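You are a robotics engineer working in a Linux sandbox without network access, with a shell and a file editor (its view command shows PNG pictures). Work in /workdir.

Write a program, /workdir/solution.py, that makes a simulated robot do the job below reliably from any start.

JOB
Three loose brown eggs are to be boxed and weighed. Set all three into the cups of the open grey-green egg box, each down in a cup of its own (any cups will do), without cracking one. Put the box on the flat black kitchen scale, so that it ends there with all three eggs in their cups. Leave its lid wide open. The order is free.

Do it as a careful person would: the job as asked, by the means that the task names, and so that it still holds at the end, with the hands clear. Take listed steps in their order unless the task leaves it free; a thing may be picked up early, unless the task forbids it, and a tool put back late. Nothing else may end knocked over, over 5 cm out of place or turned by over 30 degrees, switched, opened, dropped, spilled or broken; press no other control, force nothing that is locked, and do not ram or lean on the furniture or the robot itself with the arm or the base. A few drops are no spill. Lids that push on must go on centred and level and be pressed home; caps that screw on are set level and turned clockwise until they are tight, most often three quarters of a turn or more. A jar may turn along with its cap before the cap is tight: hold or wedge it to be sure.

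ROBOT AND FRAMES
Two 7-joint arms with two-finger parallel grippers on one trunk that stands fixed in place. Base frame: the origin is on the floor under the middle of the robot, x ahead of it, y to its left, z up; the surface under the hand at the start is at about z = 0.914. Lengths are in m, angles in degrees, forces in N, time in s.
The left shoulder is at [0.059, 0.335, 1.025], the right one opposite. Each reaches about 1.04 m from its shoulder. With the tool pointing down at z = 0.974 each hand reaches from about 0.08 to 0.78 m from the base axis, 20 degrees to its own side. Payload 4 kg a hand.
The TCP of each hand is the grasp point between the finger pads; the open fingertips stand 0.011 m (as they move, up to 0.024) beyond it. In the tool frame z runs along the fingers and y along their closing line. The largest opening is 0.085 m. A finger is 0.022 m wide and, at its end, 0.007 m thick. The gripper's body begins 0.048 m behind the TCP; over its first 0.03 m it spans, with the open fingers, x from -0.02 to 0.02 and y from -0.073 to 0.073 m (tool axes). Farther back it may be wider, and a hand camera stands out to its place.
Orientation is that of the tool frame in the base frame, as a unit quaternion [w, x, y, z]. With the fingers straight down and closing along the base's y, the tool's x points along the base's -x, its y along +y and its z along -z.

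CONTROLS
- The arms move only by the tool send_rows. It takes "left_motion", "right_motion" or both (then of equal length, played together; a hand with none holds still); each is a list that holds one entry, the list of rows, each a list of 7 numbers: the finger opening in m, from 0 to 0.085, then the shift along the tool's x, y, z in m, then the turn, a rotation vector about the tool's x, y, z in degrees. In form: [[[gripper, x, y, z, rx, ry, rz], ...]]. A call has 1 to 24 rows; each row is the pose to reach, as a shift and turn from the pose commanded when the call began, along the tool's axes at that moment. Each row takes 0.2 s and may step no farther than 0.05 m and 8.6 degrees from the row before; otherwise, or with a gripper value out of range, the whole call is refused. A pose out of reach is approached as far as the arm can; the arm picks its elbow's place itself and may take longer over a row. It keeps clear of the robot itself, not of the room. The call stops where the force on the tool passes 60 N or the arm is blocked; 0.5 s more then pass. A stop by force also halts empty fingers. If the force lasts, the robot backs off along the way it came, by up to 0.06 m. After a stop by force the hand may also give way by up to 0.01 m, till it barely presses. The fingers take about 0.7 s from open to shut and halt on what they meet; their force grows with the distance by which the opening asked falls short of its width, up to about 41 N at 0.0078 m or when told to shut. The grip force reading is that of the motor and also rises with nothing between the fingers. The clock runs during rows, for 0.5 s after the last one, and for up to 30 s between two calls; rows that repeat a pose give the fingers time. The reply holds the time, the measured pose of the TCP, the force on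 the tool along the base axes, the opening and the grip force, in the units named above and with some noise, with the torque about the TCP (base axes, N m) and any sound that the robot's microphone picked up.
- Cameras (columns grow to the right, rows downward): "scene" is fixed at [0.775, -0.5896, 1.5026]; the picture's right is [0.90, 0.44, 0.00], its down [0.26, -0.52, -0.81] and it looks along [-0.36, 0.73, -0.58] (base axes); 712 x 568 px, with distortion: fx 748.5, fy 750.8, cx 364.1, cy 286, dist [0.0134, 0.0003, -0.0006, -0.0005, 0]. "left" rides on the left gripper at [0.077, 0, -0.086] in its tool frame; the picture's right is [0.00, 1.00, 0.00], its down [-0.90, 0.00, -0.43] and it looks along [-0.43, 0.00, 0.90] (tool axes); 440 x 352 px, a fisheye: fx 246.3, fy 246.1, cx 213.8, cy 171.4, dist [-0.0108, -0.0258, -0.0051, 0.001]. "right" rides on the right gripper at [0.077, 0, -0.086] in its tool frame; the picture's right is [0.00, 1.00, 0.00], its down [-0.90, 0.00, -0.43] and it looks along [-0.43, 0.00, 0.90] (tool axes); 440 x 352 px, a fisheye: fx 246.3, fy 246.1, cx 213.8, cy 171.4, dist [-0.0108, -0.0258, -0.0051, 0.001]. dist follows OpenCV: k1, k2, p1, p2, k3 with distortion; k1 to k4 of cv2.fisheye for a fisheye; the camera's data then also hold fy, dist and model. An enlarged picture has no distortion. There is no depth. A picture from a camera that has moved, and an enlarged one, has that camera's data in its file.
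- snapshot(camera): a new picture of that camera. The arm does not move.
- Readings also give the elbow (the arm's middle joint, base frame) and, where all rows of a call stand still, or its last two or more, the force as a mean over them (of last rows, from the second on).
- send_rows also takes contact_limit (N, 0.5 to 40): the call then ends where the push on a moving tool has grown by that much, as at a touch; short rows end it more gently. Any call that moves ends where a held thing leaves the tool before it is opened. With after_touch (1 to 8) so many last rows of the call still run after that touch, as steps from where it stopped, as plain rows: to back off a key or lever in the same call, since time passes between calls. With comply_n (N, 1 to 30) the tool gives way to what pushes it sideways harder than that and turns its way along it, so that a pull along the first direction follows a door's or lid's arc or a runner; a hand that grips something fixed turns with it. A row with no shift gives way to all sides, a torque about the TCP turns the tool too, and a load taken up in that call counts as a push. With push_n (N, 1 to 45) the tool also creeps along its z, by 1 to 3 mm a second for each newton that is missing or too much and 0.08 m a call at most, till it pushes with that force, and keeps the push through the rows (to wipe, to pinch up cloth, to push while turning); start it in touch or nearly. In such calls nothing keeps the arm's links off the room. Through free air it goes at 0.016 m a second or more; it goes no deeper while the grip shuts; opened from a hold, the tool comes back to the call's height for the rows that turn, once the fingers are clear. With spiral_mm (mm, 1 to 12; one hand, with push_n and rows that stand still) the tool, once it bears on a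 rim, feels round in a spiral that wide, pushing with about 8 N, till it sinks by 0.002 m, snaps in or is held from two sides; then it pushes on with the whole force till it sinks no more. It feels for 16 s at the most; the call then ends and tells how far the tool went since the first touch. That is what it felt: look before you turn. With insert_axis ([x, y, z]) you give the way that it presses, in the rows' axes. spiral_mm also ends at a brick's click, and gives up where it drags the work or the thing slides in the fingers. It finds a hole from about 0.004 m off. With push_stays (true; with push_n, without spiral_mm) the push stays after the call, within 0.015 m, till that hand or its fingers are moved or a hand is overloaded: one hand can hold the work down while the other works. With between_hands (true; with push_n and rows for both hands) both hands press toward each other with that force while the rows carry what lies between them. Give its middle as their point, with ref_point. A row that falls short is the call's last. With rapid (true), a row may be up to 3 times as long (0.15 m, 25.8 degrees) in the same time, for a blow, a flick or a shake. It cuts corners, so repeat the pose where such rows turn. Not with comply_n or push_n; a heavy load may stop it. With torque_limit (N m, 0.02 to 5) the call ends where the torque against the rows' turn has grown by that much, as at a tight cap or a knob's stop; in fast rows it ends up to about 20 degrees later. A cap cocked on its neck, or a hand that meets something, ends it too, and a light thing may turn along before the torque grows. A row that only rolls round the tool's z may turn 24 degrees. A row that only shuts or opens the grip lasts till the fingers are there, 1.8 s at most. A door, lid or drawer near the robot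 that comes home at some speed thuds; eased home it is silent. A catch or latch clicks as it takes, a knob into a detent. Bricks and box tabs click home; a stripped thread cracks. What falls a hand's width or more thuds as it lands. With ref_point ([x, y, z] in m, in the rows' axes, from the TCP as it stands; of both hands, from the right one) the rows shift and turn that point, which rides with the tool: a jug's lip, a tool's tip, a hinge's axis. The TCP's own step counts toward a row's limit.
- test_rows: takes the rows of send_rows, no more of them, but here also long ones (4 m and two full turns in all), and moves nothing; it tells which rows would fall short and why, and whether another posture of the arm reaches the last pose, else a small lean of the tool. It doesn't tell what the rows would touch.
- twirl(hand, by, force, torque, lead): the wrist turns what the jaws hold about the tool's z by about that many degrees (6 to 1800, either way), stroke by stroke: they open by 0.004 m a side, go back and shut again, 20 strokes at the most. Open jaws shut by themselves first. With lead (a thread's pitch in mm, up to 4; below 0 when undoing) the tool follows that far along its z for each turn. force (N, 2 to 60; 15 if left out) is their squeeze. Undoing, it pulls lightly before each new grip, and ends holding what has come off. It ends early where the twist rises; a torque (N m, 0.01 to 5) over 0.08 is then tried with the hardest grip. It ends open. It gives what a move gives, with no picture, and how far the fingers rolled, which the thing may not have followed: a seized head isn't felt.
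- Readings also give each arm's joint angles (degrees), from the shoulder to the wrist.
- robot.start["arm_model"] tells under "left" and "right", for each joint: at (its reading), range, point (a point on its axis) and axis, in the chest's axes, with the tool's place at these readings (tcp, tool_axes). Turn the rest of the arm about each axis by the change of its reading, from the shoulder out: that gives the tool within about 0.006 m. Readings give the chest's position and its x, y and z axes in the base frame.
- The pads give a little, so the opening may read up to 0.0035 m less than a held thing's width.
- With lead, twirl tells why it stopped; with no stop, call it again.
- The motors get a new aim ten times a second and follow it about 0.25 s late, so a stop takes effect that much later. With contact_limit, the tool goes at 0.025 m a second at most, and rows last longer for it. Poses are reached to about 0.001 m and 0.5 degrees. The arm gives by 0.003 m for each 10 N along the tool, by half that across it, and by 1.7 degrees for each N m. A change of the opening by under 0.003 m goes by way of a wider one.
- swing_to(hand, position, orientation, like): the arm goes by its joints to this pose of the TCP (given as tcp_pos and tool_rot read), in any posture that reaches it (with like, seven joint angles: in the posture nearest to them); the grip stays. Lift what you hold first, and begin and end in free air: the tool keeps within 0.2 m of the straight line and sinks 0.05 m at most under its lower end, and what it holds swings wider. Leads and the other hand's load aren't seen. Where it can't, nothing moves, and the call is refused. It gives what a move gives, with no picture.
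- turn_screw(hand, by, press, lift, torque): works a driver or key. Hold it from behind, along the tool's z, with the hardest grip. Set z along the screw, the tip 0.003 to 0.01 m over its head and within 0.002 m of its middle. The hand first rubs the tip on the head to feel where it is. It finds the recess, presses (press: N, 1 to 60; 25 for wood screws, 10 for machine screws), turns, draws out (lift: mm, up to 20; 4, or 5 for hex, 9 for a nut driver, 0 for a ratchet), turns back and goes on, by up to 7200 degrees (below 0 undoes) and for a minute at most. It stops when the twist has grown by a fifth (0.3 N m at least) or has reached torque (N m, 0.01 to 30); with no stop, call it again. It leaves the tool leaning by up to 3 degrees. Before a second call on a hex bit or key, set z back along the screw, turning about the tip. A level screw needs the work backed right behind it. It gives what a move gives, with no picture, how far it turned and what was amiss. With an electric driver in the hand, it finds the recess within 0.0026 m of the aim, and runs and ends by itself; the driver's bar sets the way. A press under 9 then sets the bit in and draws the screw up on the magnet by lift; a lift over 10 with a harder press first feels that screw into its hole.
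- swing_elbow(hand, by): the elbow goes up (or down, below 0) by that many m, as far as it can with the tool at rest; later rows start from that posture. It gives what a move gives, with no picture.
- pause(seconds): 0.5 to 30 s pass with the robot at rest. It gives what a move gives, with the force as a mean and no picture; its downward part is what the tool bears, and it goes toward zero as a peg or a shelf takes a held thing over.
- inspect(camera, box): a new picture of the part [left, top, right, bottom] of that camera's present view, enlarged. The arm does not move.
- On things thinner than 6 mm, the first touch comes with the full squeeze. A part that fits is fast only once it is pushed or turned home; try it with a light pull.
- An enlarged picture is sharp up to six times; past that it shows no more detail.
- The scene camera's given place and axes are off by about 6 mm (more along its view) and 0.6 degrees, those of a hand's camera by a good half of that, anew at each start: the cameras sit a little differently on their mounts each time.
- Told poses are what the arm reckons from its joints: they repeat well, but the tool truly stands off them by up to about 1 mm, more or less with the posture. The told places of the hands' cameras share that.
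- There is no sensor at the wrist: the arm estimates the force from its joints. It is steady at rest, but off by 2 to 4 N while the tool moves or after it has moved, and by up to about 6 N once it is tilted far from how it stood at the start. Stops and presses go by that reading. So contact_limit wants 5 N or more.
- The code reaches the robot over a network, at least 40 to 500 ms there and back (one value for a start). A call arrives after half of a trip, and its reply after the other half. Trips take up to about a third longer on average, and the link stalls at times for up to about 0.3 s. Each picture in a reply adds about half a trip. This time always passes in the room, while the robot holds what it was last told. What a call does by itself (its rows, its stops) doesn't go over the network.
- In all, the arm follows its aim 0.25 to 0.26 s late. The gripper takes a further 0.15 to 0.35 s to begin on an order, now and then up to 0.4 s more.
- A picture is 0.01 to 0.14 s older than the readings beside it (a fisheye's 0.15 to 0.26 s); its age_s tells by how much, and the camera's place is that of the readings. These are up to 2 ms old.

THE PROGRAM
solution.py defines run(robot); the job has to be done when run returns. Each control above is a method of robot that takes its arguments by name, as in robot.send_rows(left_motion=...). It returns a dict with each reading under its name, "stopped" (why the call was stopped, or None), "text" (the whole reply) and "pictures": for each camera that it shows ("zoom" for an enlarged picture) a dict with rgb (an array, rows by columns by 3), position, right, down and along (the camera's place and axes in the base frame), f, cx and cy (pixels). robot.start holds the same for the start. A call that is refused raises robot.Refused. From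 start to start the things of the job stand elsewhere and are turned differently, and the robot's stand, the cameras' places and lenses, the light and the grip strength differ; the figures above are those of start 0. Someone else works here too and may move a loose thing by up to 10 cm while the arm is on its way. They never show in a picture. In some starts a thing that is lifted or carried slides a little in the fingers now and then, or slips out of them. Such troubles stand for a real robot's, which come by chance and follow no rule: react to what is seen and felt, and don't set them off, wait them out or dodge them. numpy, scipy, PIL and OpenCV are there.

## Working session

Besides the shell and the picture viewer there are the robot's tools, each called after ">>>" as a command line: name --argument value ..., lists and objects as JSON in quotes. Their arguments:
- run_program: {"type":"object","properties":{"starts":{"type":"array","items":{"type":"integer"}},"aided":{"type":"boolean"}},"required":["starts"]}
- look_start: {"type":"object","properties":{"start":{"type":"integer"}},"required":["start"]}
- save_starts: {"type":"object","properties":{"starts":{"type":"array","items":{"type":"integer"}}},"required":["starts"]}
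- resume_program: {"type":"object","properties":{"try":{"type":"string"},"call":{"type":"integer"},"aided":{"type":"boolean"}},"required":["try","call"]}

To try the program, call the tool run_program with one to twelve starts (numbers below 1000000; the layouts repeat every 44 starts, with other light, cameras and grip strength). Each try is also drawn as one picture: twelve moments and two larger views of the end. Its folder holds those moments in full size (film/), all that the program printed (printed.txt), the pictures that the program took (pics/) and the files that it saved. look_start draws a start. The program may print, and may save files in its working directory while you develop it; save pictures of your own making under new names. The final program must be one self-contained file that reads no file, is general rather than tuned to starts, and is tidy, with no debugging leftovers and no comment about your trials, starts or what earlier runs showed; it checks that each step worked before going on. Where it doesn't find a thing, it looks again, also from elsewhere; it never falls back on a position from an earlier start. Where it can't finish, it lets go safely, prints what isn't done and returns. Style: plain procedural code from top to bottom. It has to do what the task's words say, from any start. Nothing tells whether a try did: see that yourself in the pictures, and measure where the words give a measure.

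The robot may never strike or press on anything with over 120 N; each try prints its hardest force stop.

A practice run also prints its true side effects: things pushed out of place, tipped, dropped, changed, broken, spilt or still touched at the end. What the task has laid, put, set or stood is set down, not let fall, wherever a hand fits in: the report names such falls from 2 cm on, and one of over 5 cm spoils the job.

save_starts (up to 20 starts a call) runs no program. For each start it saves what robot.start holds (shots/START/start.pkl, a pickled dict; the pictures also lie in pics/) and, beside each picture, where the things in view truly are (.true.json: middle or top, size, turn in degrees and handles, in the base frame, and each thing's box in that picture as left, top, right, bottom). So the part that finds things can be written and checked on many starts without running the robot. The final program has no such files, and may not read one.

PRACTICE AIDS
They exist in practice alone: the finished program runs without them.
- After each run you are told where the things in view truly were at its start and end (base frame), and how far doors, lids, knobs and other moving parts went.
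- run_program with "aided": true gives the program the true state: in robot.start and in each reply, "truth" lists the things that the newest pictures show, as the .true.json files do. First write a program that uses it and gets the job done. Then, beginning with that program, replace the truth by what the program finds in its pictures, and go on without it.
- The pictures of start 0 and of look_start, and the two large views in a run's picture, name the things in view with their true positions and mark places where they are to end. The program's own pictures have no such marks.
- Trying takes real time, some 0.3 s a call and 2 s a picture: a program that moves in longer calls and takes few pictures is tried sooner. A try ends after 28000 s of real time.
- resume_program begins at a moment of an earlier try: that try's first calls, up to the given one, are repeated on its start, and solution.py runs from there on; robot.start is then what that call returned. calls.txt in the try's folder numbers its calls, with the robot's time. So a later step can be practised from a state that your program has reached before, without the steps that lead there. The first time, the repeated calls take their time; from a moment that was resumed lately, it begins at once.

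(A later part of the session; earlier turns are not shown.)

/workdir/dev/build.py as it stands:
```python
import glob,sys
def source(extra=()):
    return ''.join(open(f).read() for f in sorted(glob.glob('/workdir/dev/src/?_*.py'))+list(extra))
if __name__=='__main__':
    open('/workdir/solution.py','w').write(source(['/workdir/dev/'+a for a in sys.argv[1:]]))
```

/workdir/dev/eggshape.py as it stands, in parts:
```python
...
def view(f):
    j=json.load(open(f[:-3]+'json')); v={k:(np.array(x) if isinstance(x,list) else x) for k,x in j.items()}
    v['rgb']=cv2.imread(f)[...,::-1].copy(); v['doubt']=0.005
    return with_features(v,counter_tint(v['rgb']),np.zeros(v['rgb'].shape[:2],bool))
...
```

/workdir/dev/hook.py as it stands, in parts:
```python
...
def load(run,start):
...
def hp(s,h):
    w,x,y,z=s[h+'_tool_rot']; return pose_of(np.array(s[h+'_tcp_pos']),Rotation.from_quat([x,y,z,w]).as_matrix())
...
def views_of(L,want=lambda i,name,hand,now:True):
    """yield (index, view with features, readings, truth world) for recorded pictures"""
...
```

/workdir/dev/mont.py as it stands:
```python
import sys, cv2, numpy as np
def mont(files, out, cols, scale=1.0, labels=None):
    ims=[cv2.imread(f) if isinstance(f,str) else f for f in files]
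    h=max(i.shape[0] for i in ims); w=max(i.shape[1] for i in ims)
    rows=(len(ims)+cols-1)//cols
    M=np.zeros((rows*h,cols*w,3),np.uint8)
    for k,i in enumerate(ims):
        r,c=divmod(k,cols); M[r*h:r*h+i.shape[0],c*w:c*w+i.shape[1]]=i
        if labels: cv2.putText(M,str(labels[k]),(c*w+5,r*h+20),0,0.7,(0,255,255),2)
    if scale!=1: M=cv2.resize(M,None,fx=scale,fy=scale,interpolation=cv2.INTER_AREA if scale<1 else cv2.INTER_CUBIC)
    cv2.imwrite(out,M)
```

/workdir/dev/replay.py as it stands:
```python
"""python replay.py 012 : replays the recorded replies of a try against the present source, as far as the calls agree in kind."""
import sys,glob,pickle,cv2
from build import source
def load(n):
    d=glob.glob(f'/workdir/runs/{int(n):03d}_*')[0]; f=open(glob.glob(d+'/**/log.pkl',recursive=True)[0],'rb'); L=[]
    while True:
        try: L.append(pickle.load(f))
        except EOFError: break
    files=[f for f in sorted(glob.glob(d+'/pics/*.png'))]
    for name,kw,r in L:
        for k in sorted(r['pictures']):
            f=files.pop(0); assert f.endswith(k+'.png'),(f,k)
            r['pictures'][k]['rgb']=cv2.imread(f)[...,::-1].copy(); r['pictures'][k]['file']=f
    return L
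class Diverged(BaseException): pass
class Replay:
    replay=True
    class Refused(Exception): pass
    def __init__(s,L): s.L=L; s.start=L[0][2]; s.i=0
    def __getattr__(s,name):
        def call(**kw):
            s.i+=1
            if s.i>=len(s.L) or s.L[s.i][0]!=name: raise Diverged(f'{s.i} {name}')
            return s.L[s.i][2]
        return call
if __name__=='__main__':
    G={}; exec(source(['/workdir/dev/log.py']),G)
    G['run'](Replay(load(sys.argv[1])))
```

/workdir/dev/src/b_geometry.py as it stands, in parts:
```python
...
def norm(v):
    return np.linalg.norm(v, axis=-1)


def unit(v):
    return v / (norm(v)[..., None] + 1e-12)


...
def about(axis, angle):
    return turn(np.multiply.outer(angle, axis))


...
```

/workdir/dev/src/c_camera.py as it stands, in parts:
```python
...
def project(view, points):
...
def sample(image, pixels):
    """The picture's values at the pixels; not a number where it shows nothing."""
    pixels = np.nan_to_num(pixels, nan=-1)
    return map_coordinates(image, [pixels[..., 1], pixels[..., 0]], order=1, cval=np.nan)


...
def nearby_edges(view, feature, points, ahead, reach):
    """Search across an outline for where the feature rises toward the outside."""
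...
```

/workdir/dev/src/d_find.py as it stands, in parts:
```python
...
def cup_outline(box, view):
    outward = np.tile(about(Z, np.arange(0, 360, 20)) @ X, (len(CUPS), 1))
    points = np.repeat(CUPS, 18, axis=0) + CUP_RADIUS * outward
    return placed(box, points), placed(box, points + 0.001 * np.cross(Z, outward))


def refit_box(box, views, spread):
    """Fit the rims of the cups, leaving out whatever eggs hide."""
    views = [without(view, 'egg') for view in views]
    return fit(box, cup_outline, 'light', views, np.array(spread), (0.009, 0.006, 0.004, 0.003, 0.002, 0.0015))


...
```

View /workdir/dev/a.png

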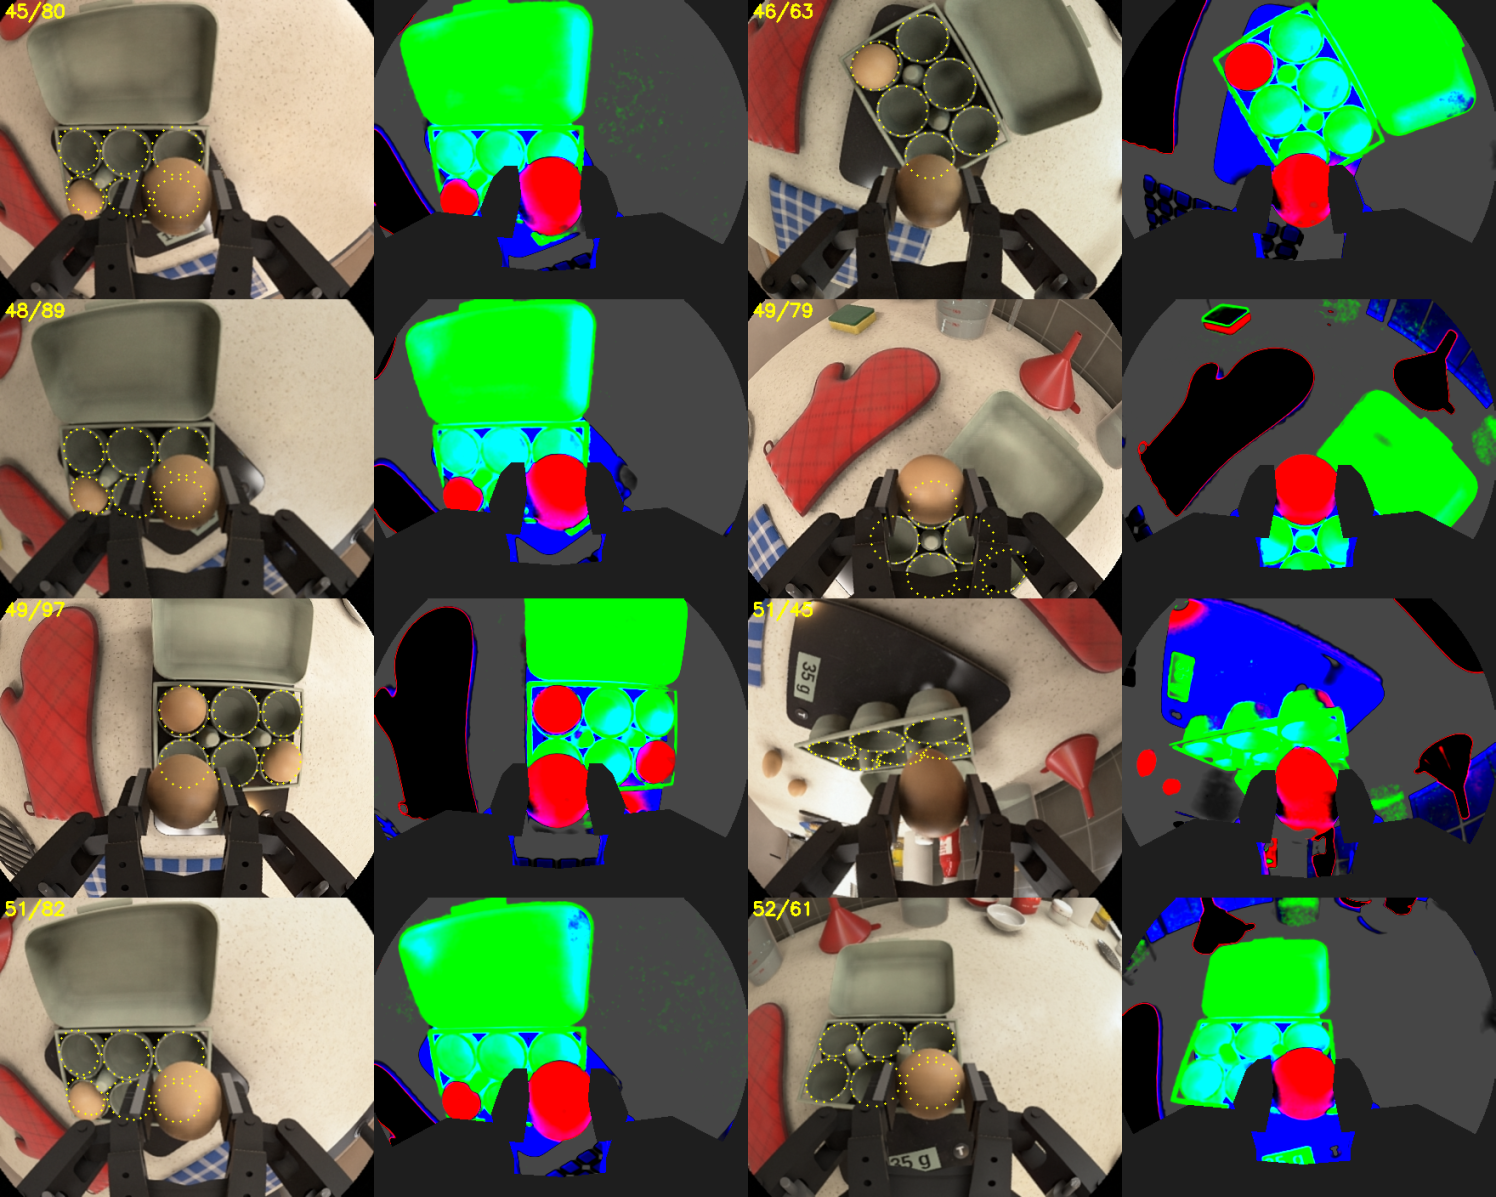

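```bash
cd /workdir/dev; cat > hov2.py <<'E'
from hook import *
ims=[]
for st,k in ((45,80),(51,82),(45,9),(51,10),(45,18),(51,50)):
    L=load(14,st)
    for i,v,now,w in list(views_of(L,lambda i,n,h,now:k<=i<k+4))[:1]:
        if not w['box']: print('nobox',st,k); continue
        b=refit_box(w['box'],[v],(0.003,0.003,0,0,0,2)); u=b['views'][0]
        p,a=cup_outline(b,u); e=nearby_edges(u,'light',p,a,0.0015); px=project(u,p)
        lo=np.int32(np.clip(np.nanmin(px,0)-8,0,None)); hi=np.int32(np.nanmax(px,0)+8); s=520/max(hi-lo)
        im=cv2.resize(v['rgb'][lo[1]:hi[1],lo[0]:hi[0],::-1],None,fx=s,fy=s,interpolation=cv2.INTER_CUBIC)
        for q,t,f,vis in zip(px,e['target'],e['found'],e['visible']):
            if vis: cv2.circle(im,tuple(np.int32((q-lo+.5)*s)),1,(0,255,255) if f else (0,0,255),-1)
            if f: cv2.circle(im,tuple(np.int32((t-lo+.5)*s)),1,(255,0,0),-1)
        ims.append(im); print(st,i,b['match'],e['found'].sum(),e['visible'].sum())
mont(ims,'a.png',3)
E
OMP_NUM_THREADS=1 python hov2.py
```

```text
45 80 0.2882383120729798 35 53
51 82 0.23185026825958893 35 56
45 9 0.382956570998286 100 108
51 10 0.3592529565178803 88 106
45 18 0.4611499266336931 98 108
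51 52 0.4690097490789245 66 82
```

View /workdir/dev/a.png

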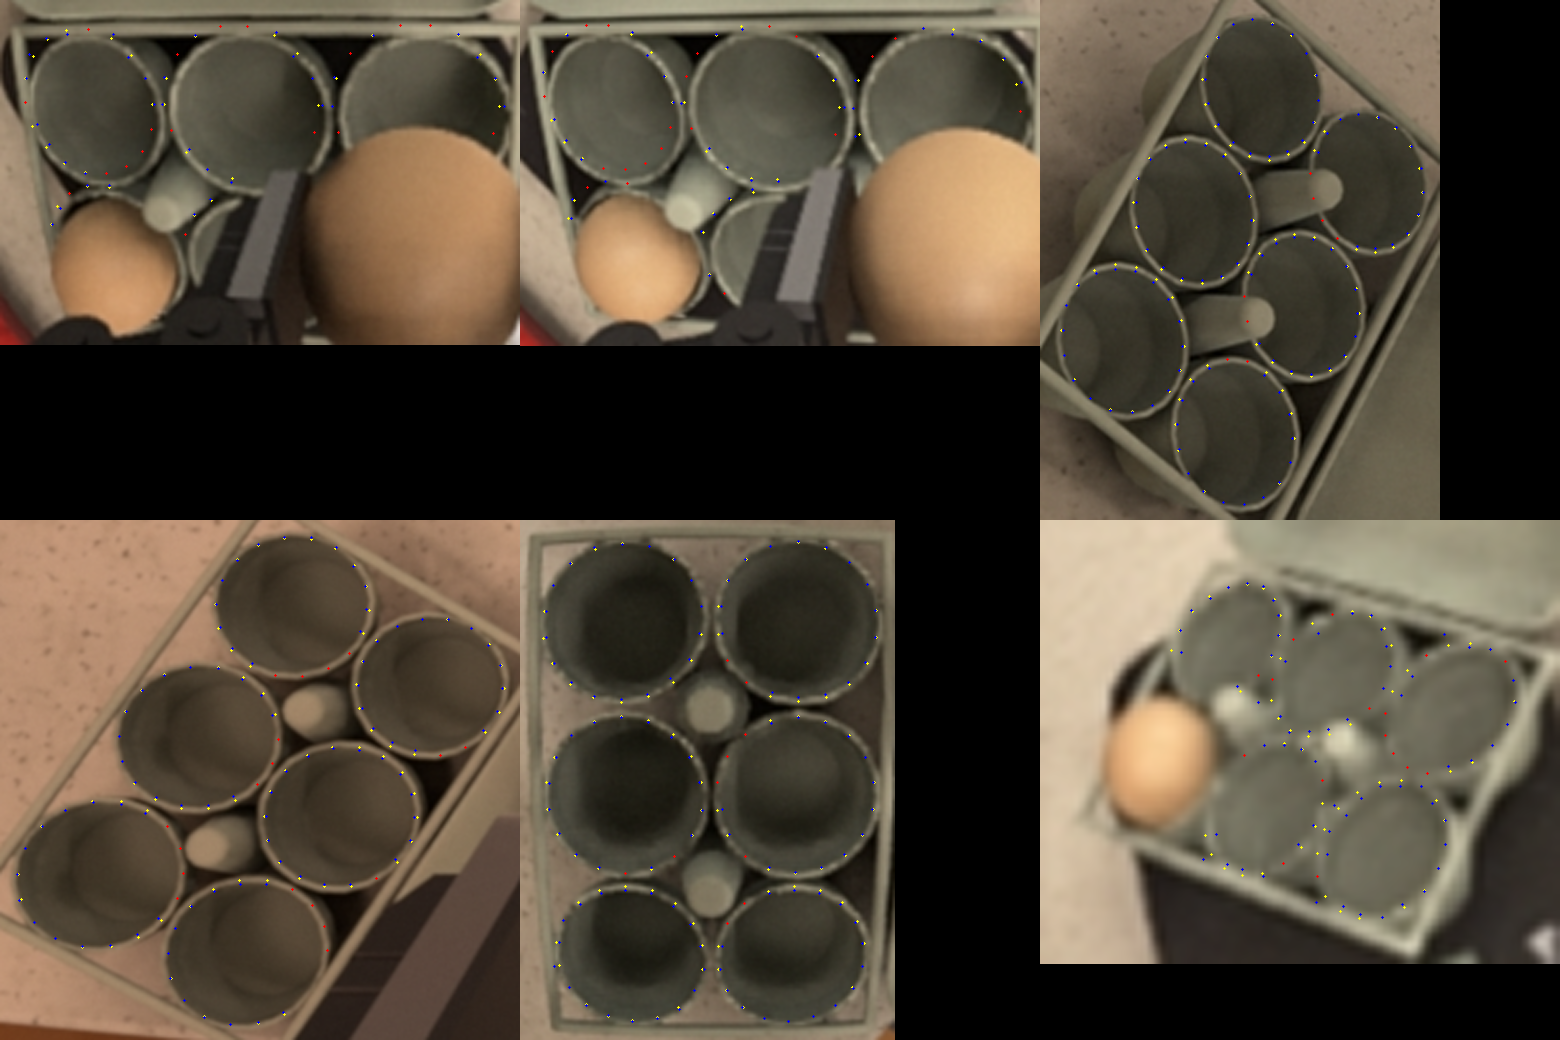

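```bash
cd /workdir/dev; cat > ridge.py <<'E'
import hook
from hook import *
old=nearby_edges
def make(mode,wid):
    def ne(view, feature, points, ahead, reach):
        pixels = project(view, points)
        outward = unit(project(view, ahead) - pixels)[:, ::-1] * (-1, 1)
        per_metre = view['f'] / norm(points - view['position'])
        window = np.maximum(reach * per_metre, 2.0)[:, None]
        parts = np.linspace(-1, 1, 33)
        step=np.maximum(wid*per_metre,1.5)[:,None] if mode else np.maximum(window/10,1)
        inner, mid, outer = (sample(view[feature], pixels[:, None] + outward[:, None]* (window * parts + side * step)[..., None]) for side in (-1,0,1))
        r=[outer-inner, mid-np.maximum(inner,outer), mid-(inner+outer)/2, mid-inner-np.maximum(outer-mid,0)][mode]
        visible = np.isfinite(r)[:, len(parts) // 2]
        rise = np.nan_to_num(r) * np.exp(-0.3 * parts ** 2)
        best, strength = parts[rise.argmax(1)], rise.max(1)
        found = visible & (np.abs(best) < 1) & (strength > max(0.25 * np.percentile(strength, 80), 0.015))
        return dict(target=pixels + window * best[:, None] * outward, outward=outward, visible=visible, found=found,tolerance=np.maximum(window[:, 0] / 4, 0.0004 * per_metre))
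    return ne
sets=dict(hover=[],grip=[],zoom=[])
for st in (45,46,48,49,50,51,53,54,27):
    L=load(14,st)
    for i,v,now,w in views_of(L,lambda i,n,h,now:now[h+'_tcp_pos'][2]<1.2 or (n=='inspect' and 'snapshot' in (L[i-1][0],) and i>12)):
        h=v['hand']; g=now[h+'_finger_gap']
        if not w['box']: continue
        px=project(v,w['box']['at'])
        if 'model' not in v:
            if abs(px-220).max()<120 and v['f']>300: sets['zoom'].append((v,w['box']))
        elif 0.035<g<0.05 and now[h+'_tcp_pos'][2]>1: sets['hover'].append((v,w['box']))
        elif g<0.03 or norm((hp(now,h)[:3]-w['box']['at'])[:2])<0.07: sets['grip'].append((v,w['box']))
print({k:len(s) for k,s in sets.items()})
for mode,wid,R in ((0,0,.023),(0,0,.022),(1,.0015,.023),(2,.0015,.023),(3,.0015,.023),(1,.0012,.0233),(1,.0012,.0227),(1,.002,.023)):
    hook.nearby_edges=make(mode,wid); hook.CUP_RADIUS=R; out=[]
    for k,S in sets.items():
        rng=np.random.default_rng(0); M=[];E=[];W=[]
        for v,b in S:
            d=np.append(rng.normal(0,0.0025,2),0); f=refit_box(dict(b,at=b['at']+d),[v],(0.004,0.004,0,0,0,2)); M.append(f['match']); E.append(norm(f['at']-b['at'])*1000)
            a=rng.uniform(0,360); f=refit_box(dict(at=b['at']+about(Z,a)@X*rng.uniform(0.03,0.08),axes=about(Z,rng.uniform(-35,35))@b['axes']),[v],(0.004,0.004,0,0,0,2)); W.append(f['match'])
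        out.append(f"{k} m{np.min(M):.2f}/{np.median(M):.2f} e{np.median(E):.1f}/{np.max(E):.1f} wrong{np.median(W):.2f}/{np.max(W):.2f}")
    print(mode,wid,R,' | '.join(out),flush=True)
E
OMP_NUM_THREADS=1 python ridge.py
```

```text
{'hover': 29, 'grip': 25, 'zoom': 47}
0 0 0.023 hover m0.24/0.45 e1.7/6.1 wrong0.18/0.37 | grip m0.40/0.51 e1.0/2.6 wrong0.23/0.38 | zoom m0.20/0.39 e1.7/3.7 wrong0.16/0.23
0 0 0.022 hover m0.23/0.80 e1.1/5.4 wrong0.21/0.35 | grip m0.46/0.74 e1.4/3.4 wrong0.19/0.32 | zoom m0.23/0.79 e3.0/5.4 wrong0.15/0.28
1 0.0015 0.023 hover m0.39/0.62 e0.9/2.6 wrong0.11/0.33 | grip m0.32/0.44 e1.4/3.5 wrong0.10/0.26 | zoom m0.34/0.58 e2.7/6.2 wrong0.07/0.22
2 0.0015 0.023 hover m0.56/0.65 e1.1/2.4 wrong0.16/0.34 | grip m0.47/0.62 e1.2/3.5 wrong0.19/0.49 | zoom m0.55/0.64 e3.2/6.0 wrong0.12/0.34
3 0.0015 0.023 hover m0.54/0.72 e1.0/2.7 wrong0.18/0.44 | grip m0.49/0.72 e1.2/3.3 wrong0.16/0.34 | zoom m0.56/0.68 e2.5/5.4 wrong0.12/0.25
1 0.0012 0.0233 hover m0.37/0.55 e0.9/2.6 wrong0.10/0.33 | grip m0.37/0.46 e1.2/3.4 wrong0.08/0.22 | zoom m0.34/0.54 e2.4/5.6 wrong0.07/0.22
1 0.0012 0.0227 hover m0.38/0.55 e1.0/2.7 wrong0.10/0.30 | grip m0.28/0.37 e1.5/3.9 wrong0.08/0.43 | zoom m0.29/0.47 e3.4/6.8 wrong0.07/0.20
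1 0.002 0.023 hover m0.38/0.59 e1.1/2.5 wrong0.10/0.32 | grip m0.29/0.42 e1.4/3.5 wrong0.10/0.31 | zoom m0.33/0.58 e2.7/5.6 wrong0.08/0.21
```

```bash
cd /workdir/dev; ls; wc -l src/*; cat src/a_head* src/b_geometry* src/c_camera*
```

```text
a.png
b.png
build.py
cal.py
cam.py
col.py
e1.py
ed.py
eggshape.py
emu.py
exp1.py
exp2.py
expo.py
falls.py
feat.py
fing.py
fing2.py
geo.py
grid.py
help0.py
help1.py
help2.py
hook.py
hov.py
hov2.py
kin.py
lib.py
lib0.py
log.py
m0.png
m12.png
m24.png
m36.png
mont.py
plantest.py
replay.py
ridge.py
src
src_v1
summ.py
truth.py
   46 src/a_head.py
   97 src/b_geometry.py
  175 src/c_camera.py
  282 src/d_find.py
   21 src/d_state.py
  148 src/e_arm.py
  287 src/f_plan.py
   89 src/g_move.py
  262 src/h_act.py
 1407 total
"""Put the open egg box on the kitchen scale and set three eggs into its cups.

The program goes round one loop: look at the counter from both hands, choose the
next thing to move, move it, and look again. The empty box goes first, so that no
egg rides in it. What the arm beside the scale cannot reach is first set down nearer.

A pose of a tool is six numbers: the TCP, the way the fingers lean along the base's
x and y (degrees from straight down) and the spin about their own axis.
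"""
import cv2
import numpy as np
from scipy.ndimage import distance_transform_edt, map_coordinates, maximum_filter
from scipy.spatial.transform import Rotation

HANDS = ('left', 'right')
X, Y, Z = np.eye(3)
DOWN = np.diag([-1.0, 1.0, -1.0])
COUNTER = 0.914
WIDE = 0.085
LOOKOUTS = ({'left': (0.38, 0.12, 1.30, 35, -16, 155), 'right': (0.38, -0.33, 1.30, 38, 3, 185)},
            {'left': (0.53, 0.20, 1.24, 26, -16, 150), 'right': (0.53, -0.27, 1.24, 29, 8, 195)},
            {'left': (0.34, 0.25, 1.20, 15, -22, 125), 'right': (0.36, -0.22, 1.20, 22, -12, 150)})
MAP_CORNER, MAP_CELL, MAP_SHAPE = np.array([0.2, -0.75]), 0.005, (170, 280)

# An egg is measured from the middle of its widest ring; its axis runs to the pointed end.
EGG_COUNT = 3
EGG_RADIUS, EGG_BLUNT, EGG_POINTED = 0.0207, 0.022, 0.033

# The box's frame: origin under the middle of the tray, x along the rows, y toward the lid.
RIM, CUP_RADIUS, CUP_FLOOR = 0.0335, 0.023, 0.0035
CUPS = np.array([(x, y, RIM) for y in (-0.025, 0.025) for x in (-0.05, 0.0, 0.05)])
TRAY = np.array([0.078, 0.053, 0.017])
HINGE = np.array([0.0, 0.054, 0.035])
HEEL = np.array([0.0, 0.04, 0.0])  # the empty box tips back over this edge, onto its lid
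LID_RISE, BOX_TIP = 30, 16

# The scale's frame: origin under its middle, x away from the display.
SCALE = np.array([0.11, 0.085, 0.009])
PAN = np.array([0.018, 0.0, 0.018])

# Edges of one open finger and of the palm as the hand's camera sees them, in the tool's frame.
FINGER_EDGES = 0.001 * np.array([
    [(-4.5, -42.1, 9.0), (7.3, -42.2, 9.4)], [(-9.3, -42.3, -21.1), (-9.8, -42.6, 2.8)],
    [(8.4, -45.2, 11.5), (8.8, -49.6, 11.4)], [(16.5, -21.3, -58.9), (16.5, -29.4, -49.5)],
    [(8.5, -7.7, -47.8), (9.1, -13.1, -47.9)], [(6.0, -1.2, -48.1), (7.9, -5.4, -48.0)],
    [(6.3, -56.7, 0.7), (6.1, -56.9, -13.7)], [(12.7, -73.1, -43.9), (12.8, -71.2, -58.0)]])


# ---------------------------------------------------------------- geometry

def norm(v):
    return np.linalg.norm(v, axis=-1)


def unit(v):
    return v / (norm(v)[..., None] + 1e-12)


def grid(*values):
    """Every combination of the values, one to a row."""
    return np.stack(np.meshgrid(*values, indexing='ij'), -1).reshape(-1, len(values)).astype(float)


def turn(vector):
    """Rotation matrices from rotation vectors in degrees."""
    vector = np.array(vector, float)
    return Rotation.from_rotvec(vector.reshape(-1, 3), degrees=True).as_matrix().reshape(vector.shape + (3,))


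def about(axis, angle):
    return turn(np.multiply.outer(angle, axis))


def wrapped(angle):
    return (angle + 180) % 360 - 180


def heading(v):
    return np.degrees(np.arctan2(v[..., 1], v[..., 0]))


def angle_between(a, b):
    return np.degrees(np.arccos(np.clip((a * b).sum(-1), -1, 1)))


def turn_between(a, b):
    """The angle from one set of axes to another."""
    return np.degrees(np.arccos(np.clip(((a * b).sum((-1, -2)) - 1) / 2, -1, 1)))


def tool_axes(pose):
    return turn(pose[..., 4:5] * X - pose[..., 3:4] * Y) @ about(Z, pose[..., 5]) @ DOWN


def pose_of(position, axes, spin_near=0.0):
    lean = angle_between(axes[..., 2], -Z)[..., None] * unit(axes[..., :2, 2])
    upright = turn(lean[..., :1] * Y - lean[..., 1:] * X) @ axes @ DOWN
    spin = spin_near + wrapped(heading(upright[..., 0]) - spin_near)
    return np.concatenate([position, lean, spin[..., None]], -1)


def near(pose, other):
    return (norm((pose - other)[..., :3]) < 0.03) & (turn_between(tool_axes(pose), tool_axes(other)) < 25)


def shifted(pose, shift):
    shift = np.asarray(shift, float)
    return pose + np.concatenate([shift, 0 * shift], -1)


def placed(thing, points):
    """Points of a thing's own frame, in the base frame."""
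    return thing['at'] + points @ thing['axes'].T


def egg_skin(axis, normal):
    """The point of an egg's shell, from its middle, that faces each given way."""
    along = (normal * axis).sum(-1, keepdims=True)
    length = np.where(along > 0, EGG_POINTED, EGG_BLUNT)
    point = length ** 2 * along * axis + EGG_RADIUS ** 2 * (normal - along * axis)
    return point / np.sqrt((point * normal).sum(-1, keepdims=True))


def egg_extent(axis, normal):
    return (egg_skin(axis, normal) * normal).sum(-1)


def standing_box(foot, yaw, tip):
    """The box that would have its origin at foot if it were not tipped back."""
    level = about(Z, yaw)
    axes = level @ about(X, -np.asarray(tip))
    return dict(at=foot + level @ HEEL - axes @ HEEL, axes=axes)


def box_stance(box):
    """The foot, yaw and tip of a box, as standing_box takes them."""
    yaw = heading(box['axes'][:, 0])
    return placed(box, HEEL) - about(Z, yaw) @ HEEL, yaw, -np.degrees(np.arcsin(box['axes'][2, 1]))


def lid_points(points):
    """Points of the lid's frame (origin in the hinge), in the box's frame."""
    return HINGE + points @ about(X, LID_RISE).T


# ---------------------------------------------------------------- pictures

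def project(view, points):
    offset = points - view['position']
    across, ahead = offset @ np.column_stack([view['right'], view['down']]), offset @ view['along']
    if 'model' in view:
        angle = np.arctan2(norm(across), ahead)
        flat = unit(across) * (angle * np.polyval([*view['dist'][::-1], 1], angle ** 2))[..., None]
    else:
        flat = across / ahead[..., None]
    return flat * (view['f'], view.get('fy', view['f'])) + (view['cx'], view['cy'])


def sight_line(view, pixel):
    """The direction in which a hand camera sees a pixel."""
    flat = (pixel - (view['cx'], view['cy'])) / (view['f'], view['fy'])
    angle = norm(flat)
    for _ in range(10):
        angle = norm(flat) / np.polyval([*view['dist'][::-1], 1], angle ** 2)
    across = np.sin(angle)[..., None] * unit(flat) @ np.array([view['right'], view['down']])
    return across + np.cos(angle)[..., None] * view['along']


def at_height(view, pixel, height):
    line = sight_line(view, pixel)
    return view['position'] + line * (height - view['position'][2]) / line[..., 2:]


def sample(image, pixels):
    """The picture's values at the pixels; not a number where it shows nothing."""
    pixels = np.nan_to_num(pixels, nan=-1)
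    return map_coordinates(image, [pixels[..., 1], pixels[..., 0]], order=1, cval=np.nan)


def shown(view, feature, points):
    return sample(view[feature], project(view, points))


def ramp(value, low, high):
    return np.clip((value - low) / (high - low), 0, 1)


def blind_part(view, pose, gap):
    """The pixels that show the hand itself or lie outside the lens."""
    rows, columns = np.indices(view['rgb'].shape[:2])
    mask = np.uint8(np.hypot(columns - view['cx'], rows - view['cy']) > 0.93 * view['f']) * ('model' in view)
    finger = np.split(finger_points(gap), 2)[0]
    links = np.vstack([finger[-9:], grid((-0.012, 0.017), (0.02, 0.075), (-0.06, -0.08)), (0.012, gap / 2 + 0.032, -0.03)])
    for part in (finger[:-9], links, grid((-0.04, 0.01), (0, 0.03), (-0.048, -0.09))):
        for side in (1, -1):
            pixels = project(view, pose[:3] + (part * (1, side, 1)) @ tool_axes(pose).T)
            cv2.fillConvexPoly(mask, cv2.convexHull(np.int32(np.clip(pixels, -5000, 5000))), 1)
    return cv2.dilate(mask, np.ones((3, 3), np.uint8)) > 0


def counter_tint(rgb):
    """The colour of the bright part of a picture of the counter, with its green as 1."""
    colours = np.float32(rgb).reshape(-1, 3)
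    colours = colours[colours.max(1) <= max(250, np.percentile(colours.max(1), 10))]
    colours = colours[colours[:, 1] >= np.median(colours[:, 1])]
    return np.median(colours / colours[:, 1:2], axis=0)


def relative_colours(rgb, tint, blind):
    """The picture with the counter as white; channels that are burnt out are guessed from the others."""
    r, g, b = np.moveaxis(rgb / tint + 2, -1, 0)
    g = np.where(rgb[..., 1] > 250, np.maximum(g, b), g)
    r = np.where(rgb[..., 0] > 250, np.maximum(r, g * (g / b) ** 0.8), r)
    return np.float32(np.dstack([r, g, b]) / np.percentile(g[~blind], 80))


def with_features(view, tint, blind):
    """The view with images of its brightness and of its likeness to egg, box, scale and bare counter."""
    colours = relative_colours(view['rgb'], tint, blind)
    fine, soft = (np.where(blind[..., None], np.nan, cv2.GaussianBlur(colours, (0, 0), width))
                  for width in ((0.7, 1.0) if 'model' in view else (1.2, 2.0)))
    r, g, b = np.moveaxis(np.log(soft), -1, 0)
    red, yellow = r - g, g - b
    egg = ramp(red, 0.03, 0.08) * ramp(red + yellow, 0.13, 0.26) * ramp(red, 0.42, 0.34) * ramp(g, -1.7, -1.3)
    green = ramp(yellow - red, 0.025, 0.07) * ramp(red, 0.04, 0) * ramp(red, -0.25, -0.17) * ramp(g, -2.1, -1.8)
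    green *= ramp(g, 0.05, -0.05)
    return dict(view, egg=egg, green=green, light=np.log(fine[..., 1] + 0.08),
                cool=(fine[..., 1] + fine[..., 2]) / 2 - fine[..., 0],
                dark=ramp(g, -0.7, -1.2) * ramp(red, 0.3, 0.2) * ramp(yellow, -0.7, -0.5),
                bare=ramp(np.hypot(red, yellow), 0.18, 0.12) * ramp(g, -0.8, -0.6) * (1 - green))


def moved(thing, change):
    """The thing shifted by the first three numbers and turned about its origin by the last three."""
    rotation = turn(change[3:])
    return dict(thing, at=thing['at'] + change[:3], **{key: rotation @ thing[key] for key in ('axis', 'axes') if key in thing})


def nearby_edges(view, feature, points, ahead, reach):
    """Search across an outline for where the feature rises toward the outside."""
    pixels = project(view, points)
    outward = unit(project(view, ahead) - pixels)[:, ::-1] * (-1, 1)
    per_metre = view['f'] / norm(points - view['position'])
    window = np.maximum(reach * per_metre, 2.0)[:, None]
    parts = np.linspace(-1, 1, 33)
    inner, outer = (sample(view[feature], pixels[:, None] + outward[:, None]
                           * (window * parts + side * np.maximum(window / 10, 1))[..., None]) for side in (-1, 1))
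    visible = np.isfinite(outer - inner)[:, len(parts) // 2]
    rise = np.nan_to_num(outer - inner) * np.exp(-0.3 * parts ** 2)
    best, strength = parts[rise.argmax(1)], rise.max(1)
    found = visible & (np.abs(best) < 1) & (strength > max(0.25 * np.percentile(strength, 80), 0.015))
    return dict(target=pixels + window * best[:, None] * outward, outward=outward, visible=visible, found=found,
                tolerance=np.maximum(window[:, 0] / 4, 0.0004 * per_metre))


def fit(thing, outline, feature, views, spread, reaches):
    """Move a thing until its outline lies on the edges in the views, each of which may be a little off.

    spread is how far it may well shift (m) and turn (degrees). The result's match is the share of its
    visible outline that has an edge, seen is the share that is visible, and its views are put right.
    """
    def aligned(x):
        for view, slide in zip(views, x[6:].reshape(-1, 3)):
            distance = norm(thing['at'] - view['position'])
            slide = view['doubt'] * slide * (distance, distance, 0.6)
            yield dict(view, position=view['position'] + slide @ np.array([view['right'], view['down'], view['along']]))

    def misses(x):
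        there = moved(thing, x[:6] * spread)
        pixels = np.vstack([project(view, outline(there, view)[0]) for view in aligned(x)])
        return ((pixels - edges['target']) * edges['outward']).sum(1) / edges['tolerance']

    x = np.zeros(6 + 3 * len(views))
    for reach in reaches:
        edges = joined([nearby_edges(view, feature, *outline(moved(thing, x[:6] * spread), view), reach)
                        for view in aligned(x)])
        miss = misses(x)
        slopes = np.nan_to_num(np.column_stack([misses(x + nudge) - miss for nudge in 1e-3 * np.eye(len(x))]) / 1e-3)
        miss, step = np.nan_to_num(miss), 0 * x
        for _ in range(6):
            weight = 0.3 * edges['found'] / (1 + (miss + slopes @ step) ** 2)
            step = -np.linalg.solve(slopes.T * weight @ slopes + np.eye(len(x)), slopes.T * weight @ miss + x)
        x = x + step
    agreement = edges['found'] * np.exp(-0.5 * (miss + slopes @ step) ** 2)
    return dict(moved(thing, x[:6] * spread), seen=edges['visible'].mean(), views=list(aligned(x)),
                match=agreement.sum() / max(edges['visible'].sum(), 12) - 0.004 * x @ x)


def without(view, *features):
    """The view with its brightness blanked out wherever one of the features shows."""
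    hidden = maximum_filter(sum(view[feature] > 0.6 for feature in features), 5)
    return dict(view, light=np.where(hidden, np.nan, view['light']))


def finger_outline(hand, view):
    edges = np.concatenate([FINGER_EDGES, FINGER_EDGES[:, ::-1] * (1, -1, 1)]) - hand['eye']
    return [placed(hand, np.linspace(edges[:, 0], edges[:, 1], 7).reshape(-1, 3) + ahead)
            for ahead in (0, np.tile(0.01 * (edges[:, 1] - edges[:, 0]), (7, 1)))]


def mount_error(picture, pose):
    """How the open fingers seem shifted and turned about the camera, in the tool's frame."""
    axes = tool_axes(pose)
    light = cv2.GaussianBlur(np.float32(picture['rgb'][..., 1]), (0, 0), 0.7) / np.percentile(picture['rgb'][..., 1], 85)
    view = dict(picture, light=np.sqrt(light + 0.05), doubt=0)
    told = dict(at=picture['position'], axes=axes, eye=(picture['position'] - pose[:3]) @ axes)
    fits = [fit(dict(told, at=told['at'] + shift * axes[:, 0]), finger_outline, 'light', [view],
                np.repeat([0.005, 0.25], 3), (0.007, 0.004, 0.002, 0.001, 0.001)) for shift in (0, -0.005, 0.005)]
    best = max(fits, key=lambda hand: hand['match'])
    return dict(shift=(best['at'] - told['at']) @ axes, turn=axes.T @ best['axes'], match=best['match'])


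def corrected(picture, pose, mount):
    """The picture with its camera's place put right."""
    axes = tool_axes(pose)
    undo = axes @ mount['turn'].T @ axes.T
    return dict(picture, position=picture['position'] - undo @ axes @ mount['shift'], doubt=0.005,
                **{key: undo @ picture[key] for key in ('right', 'down', 'along')})
```

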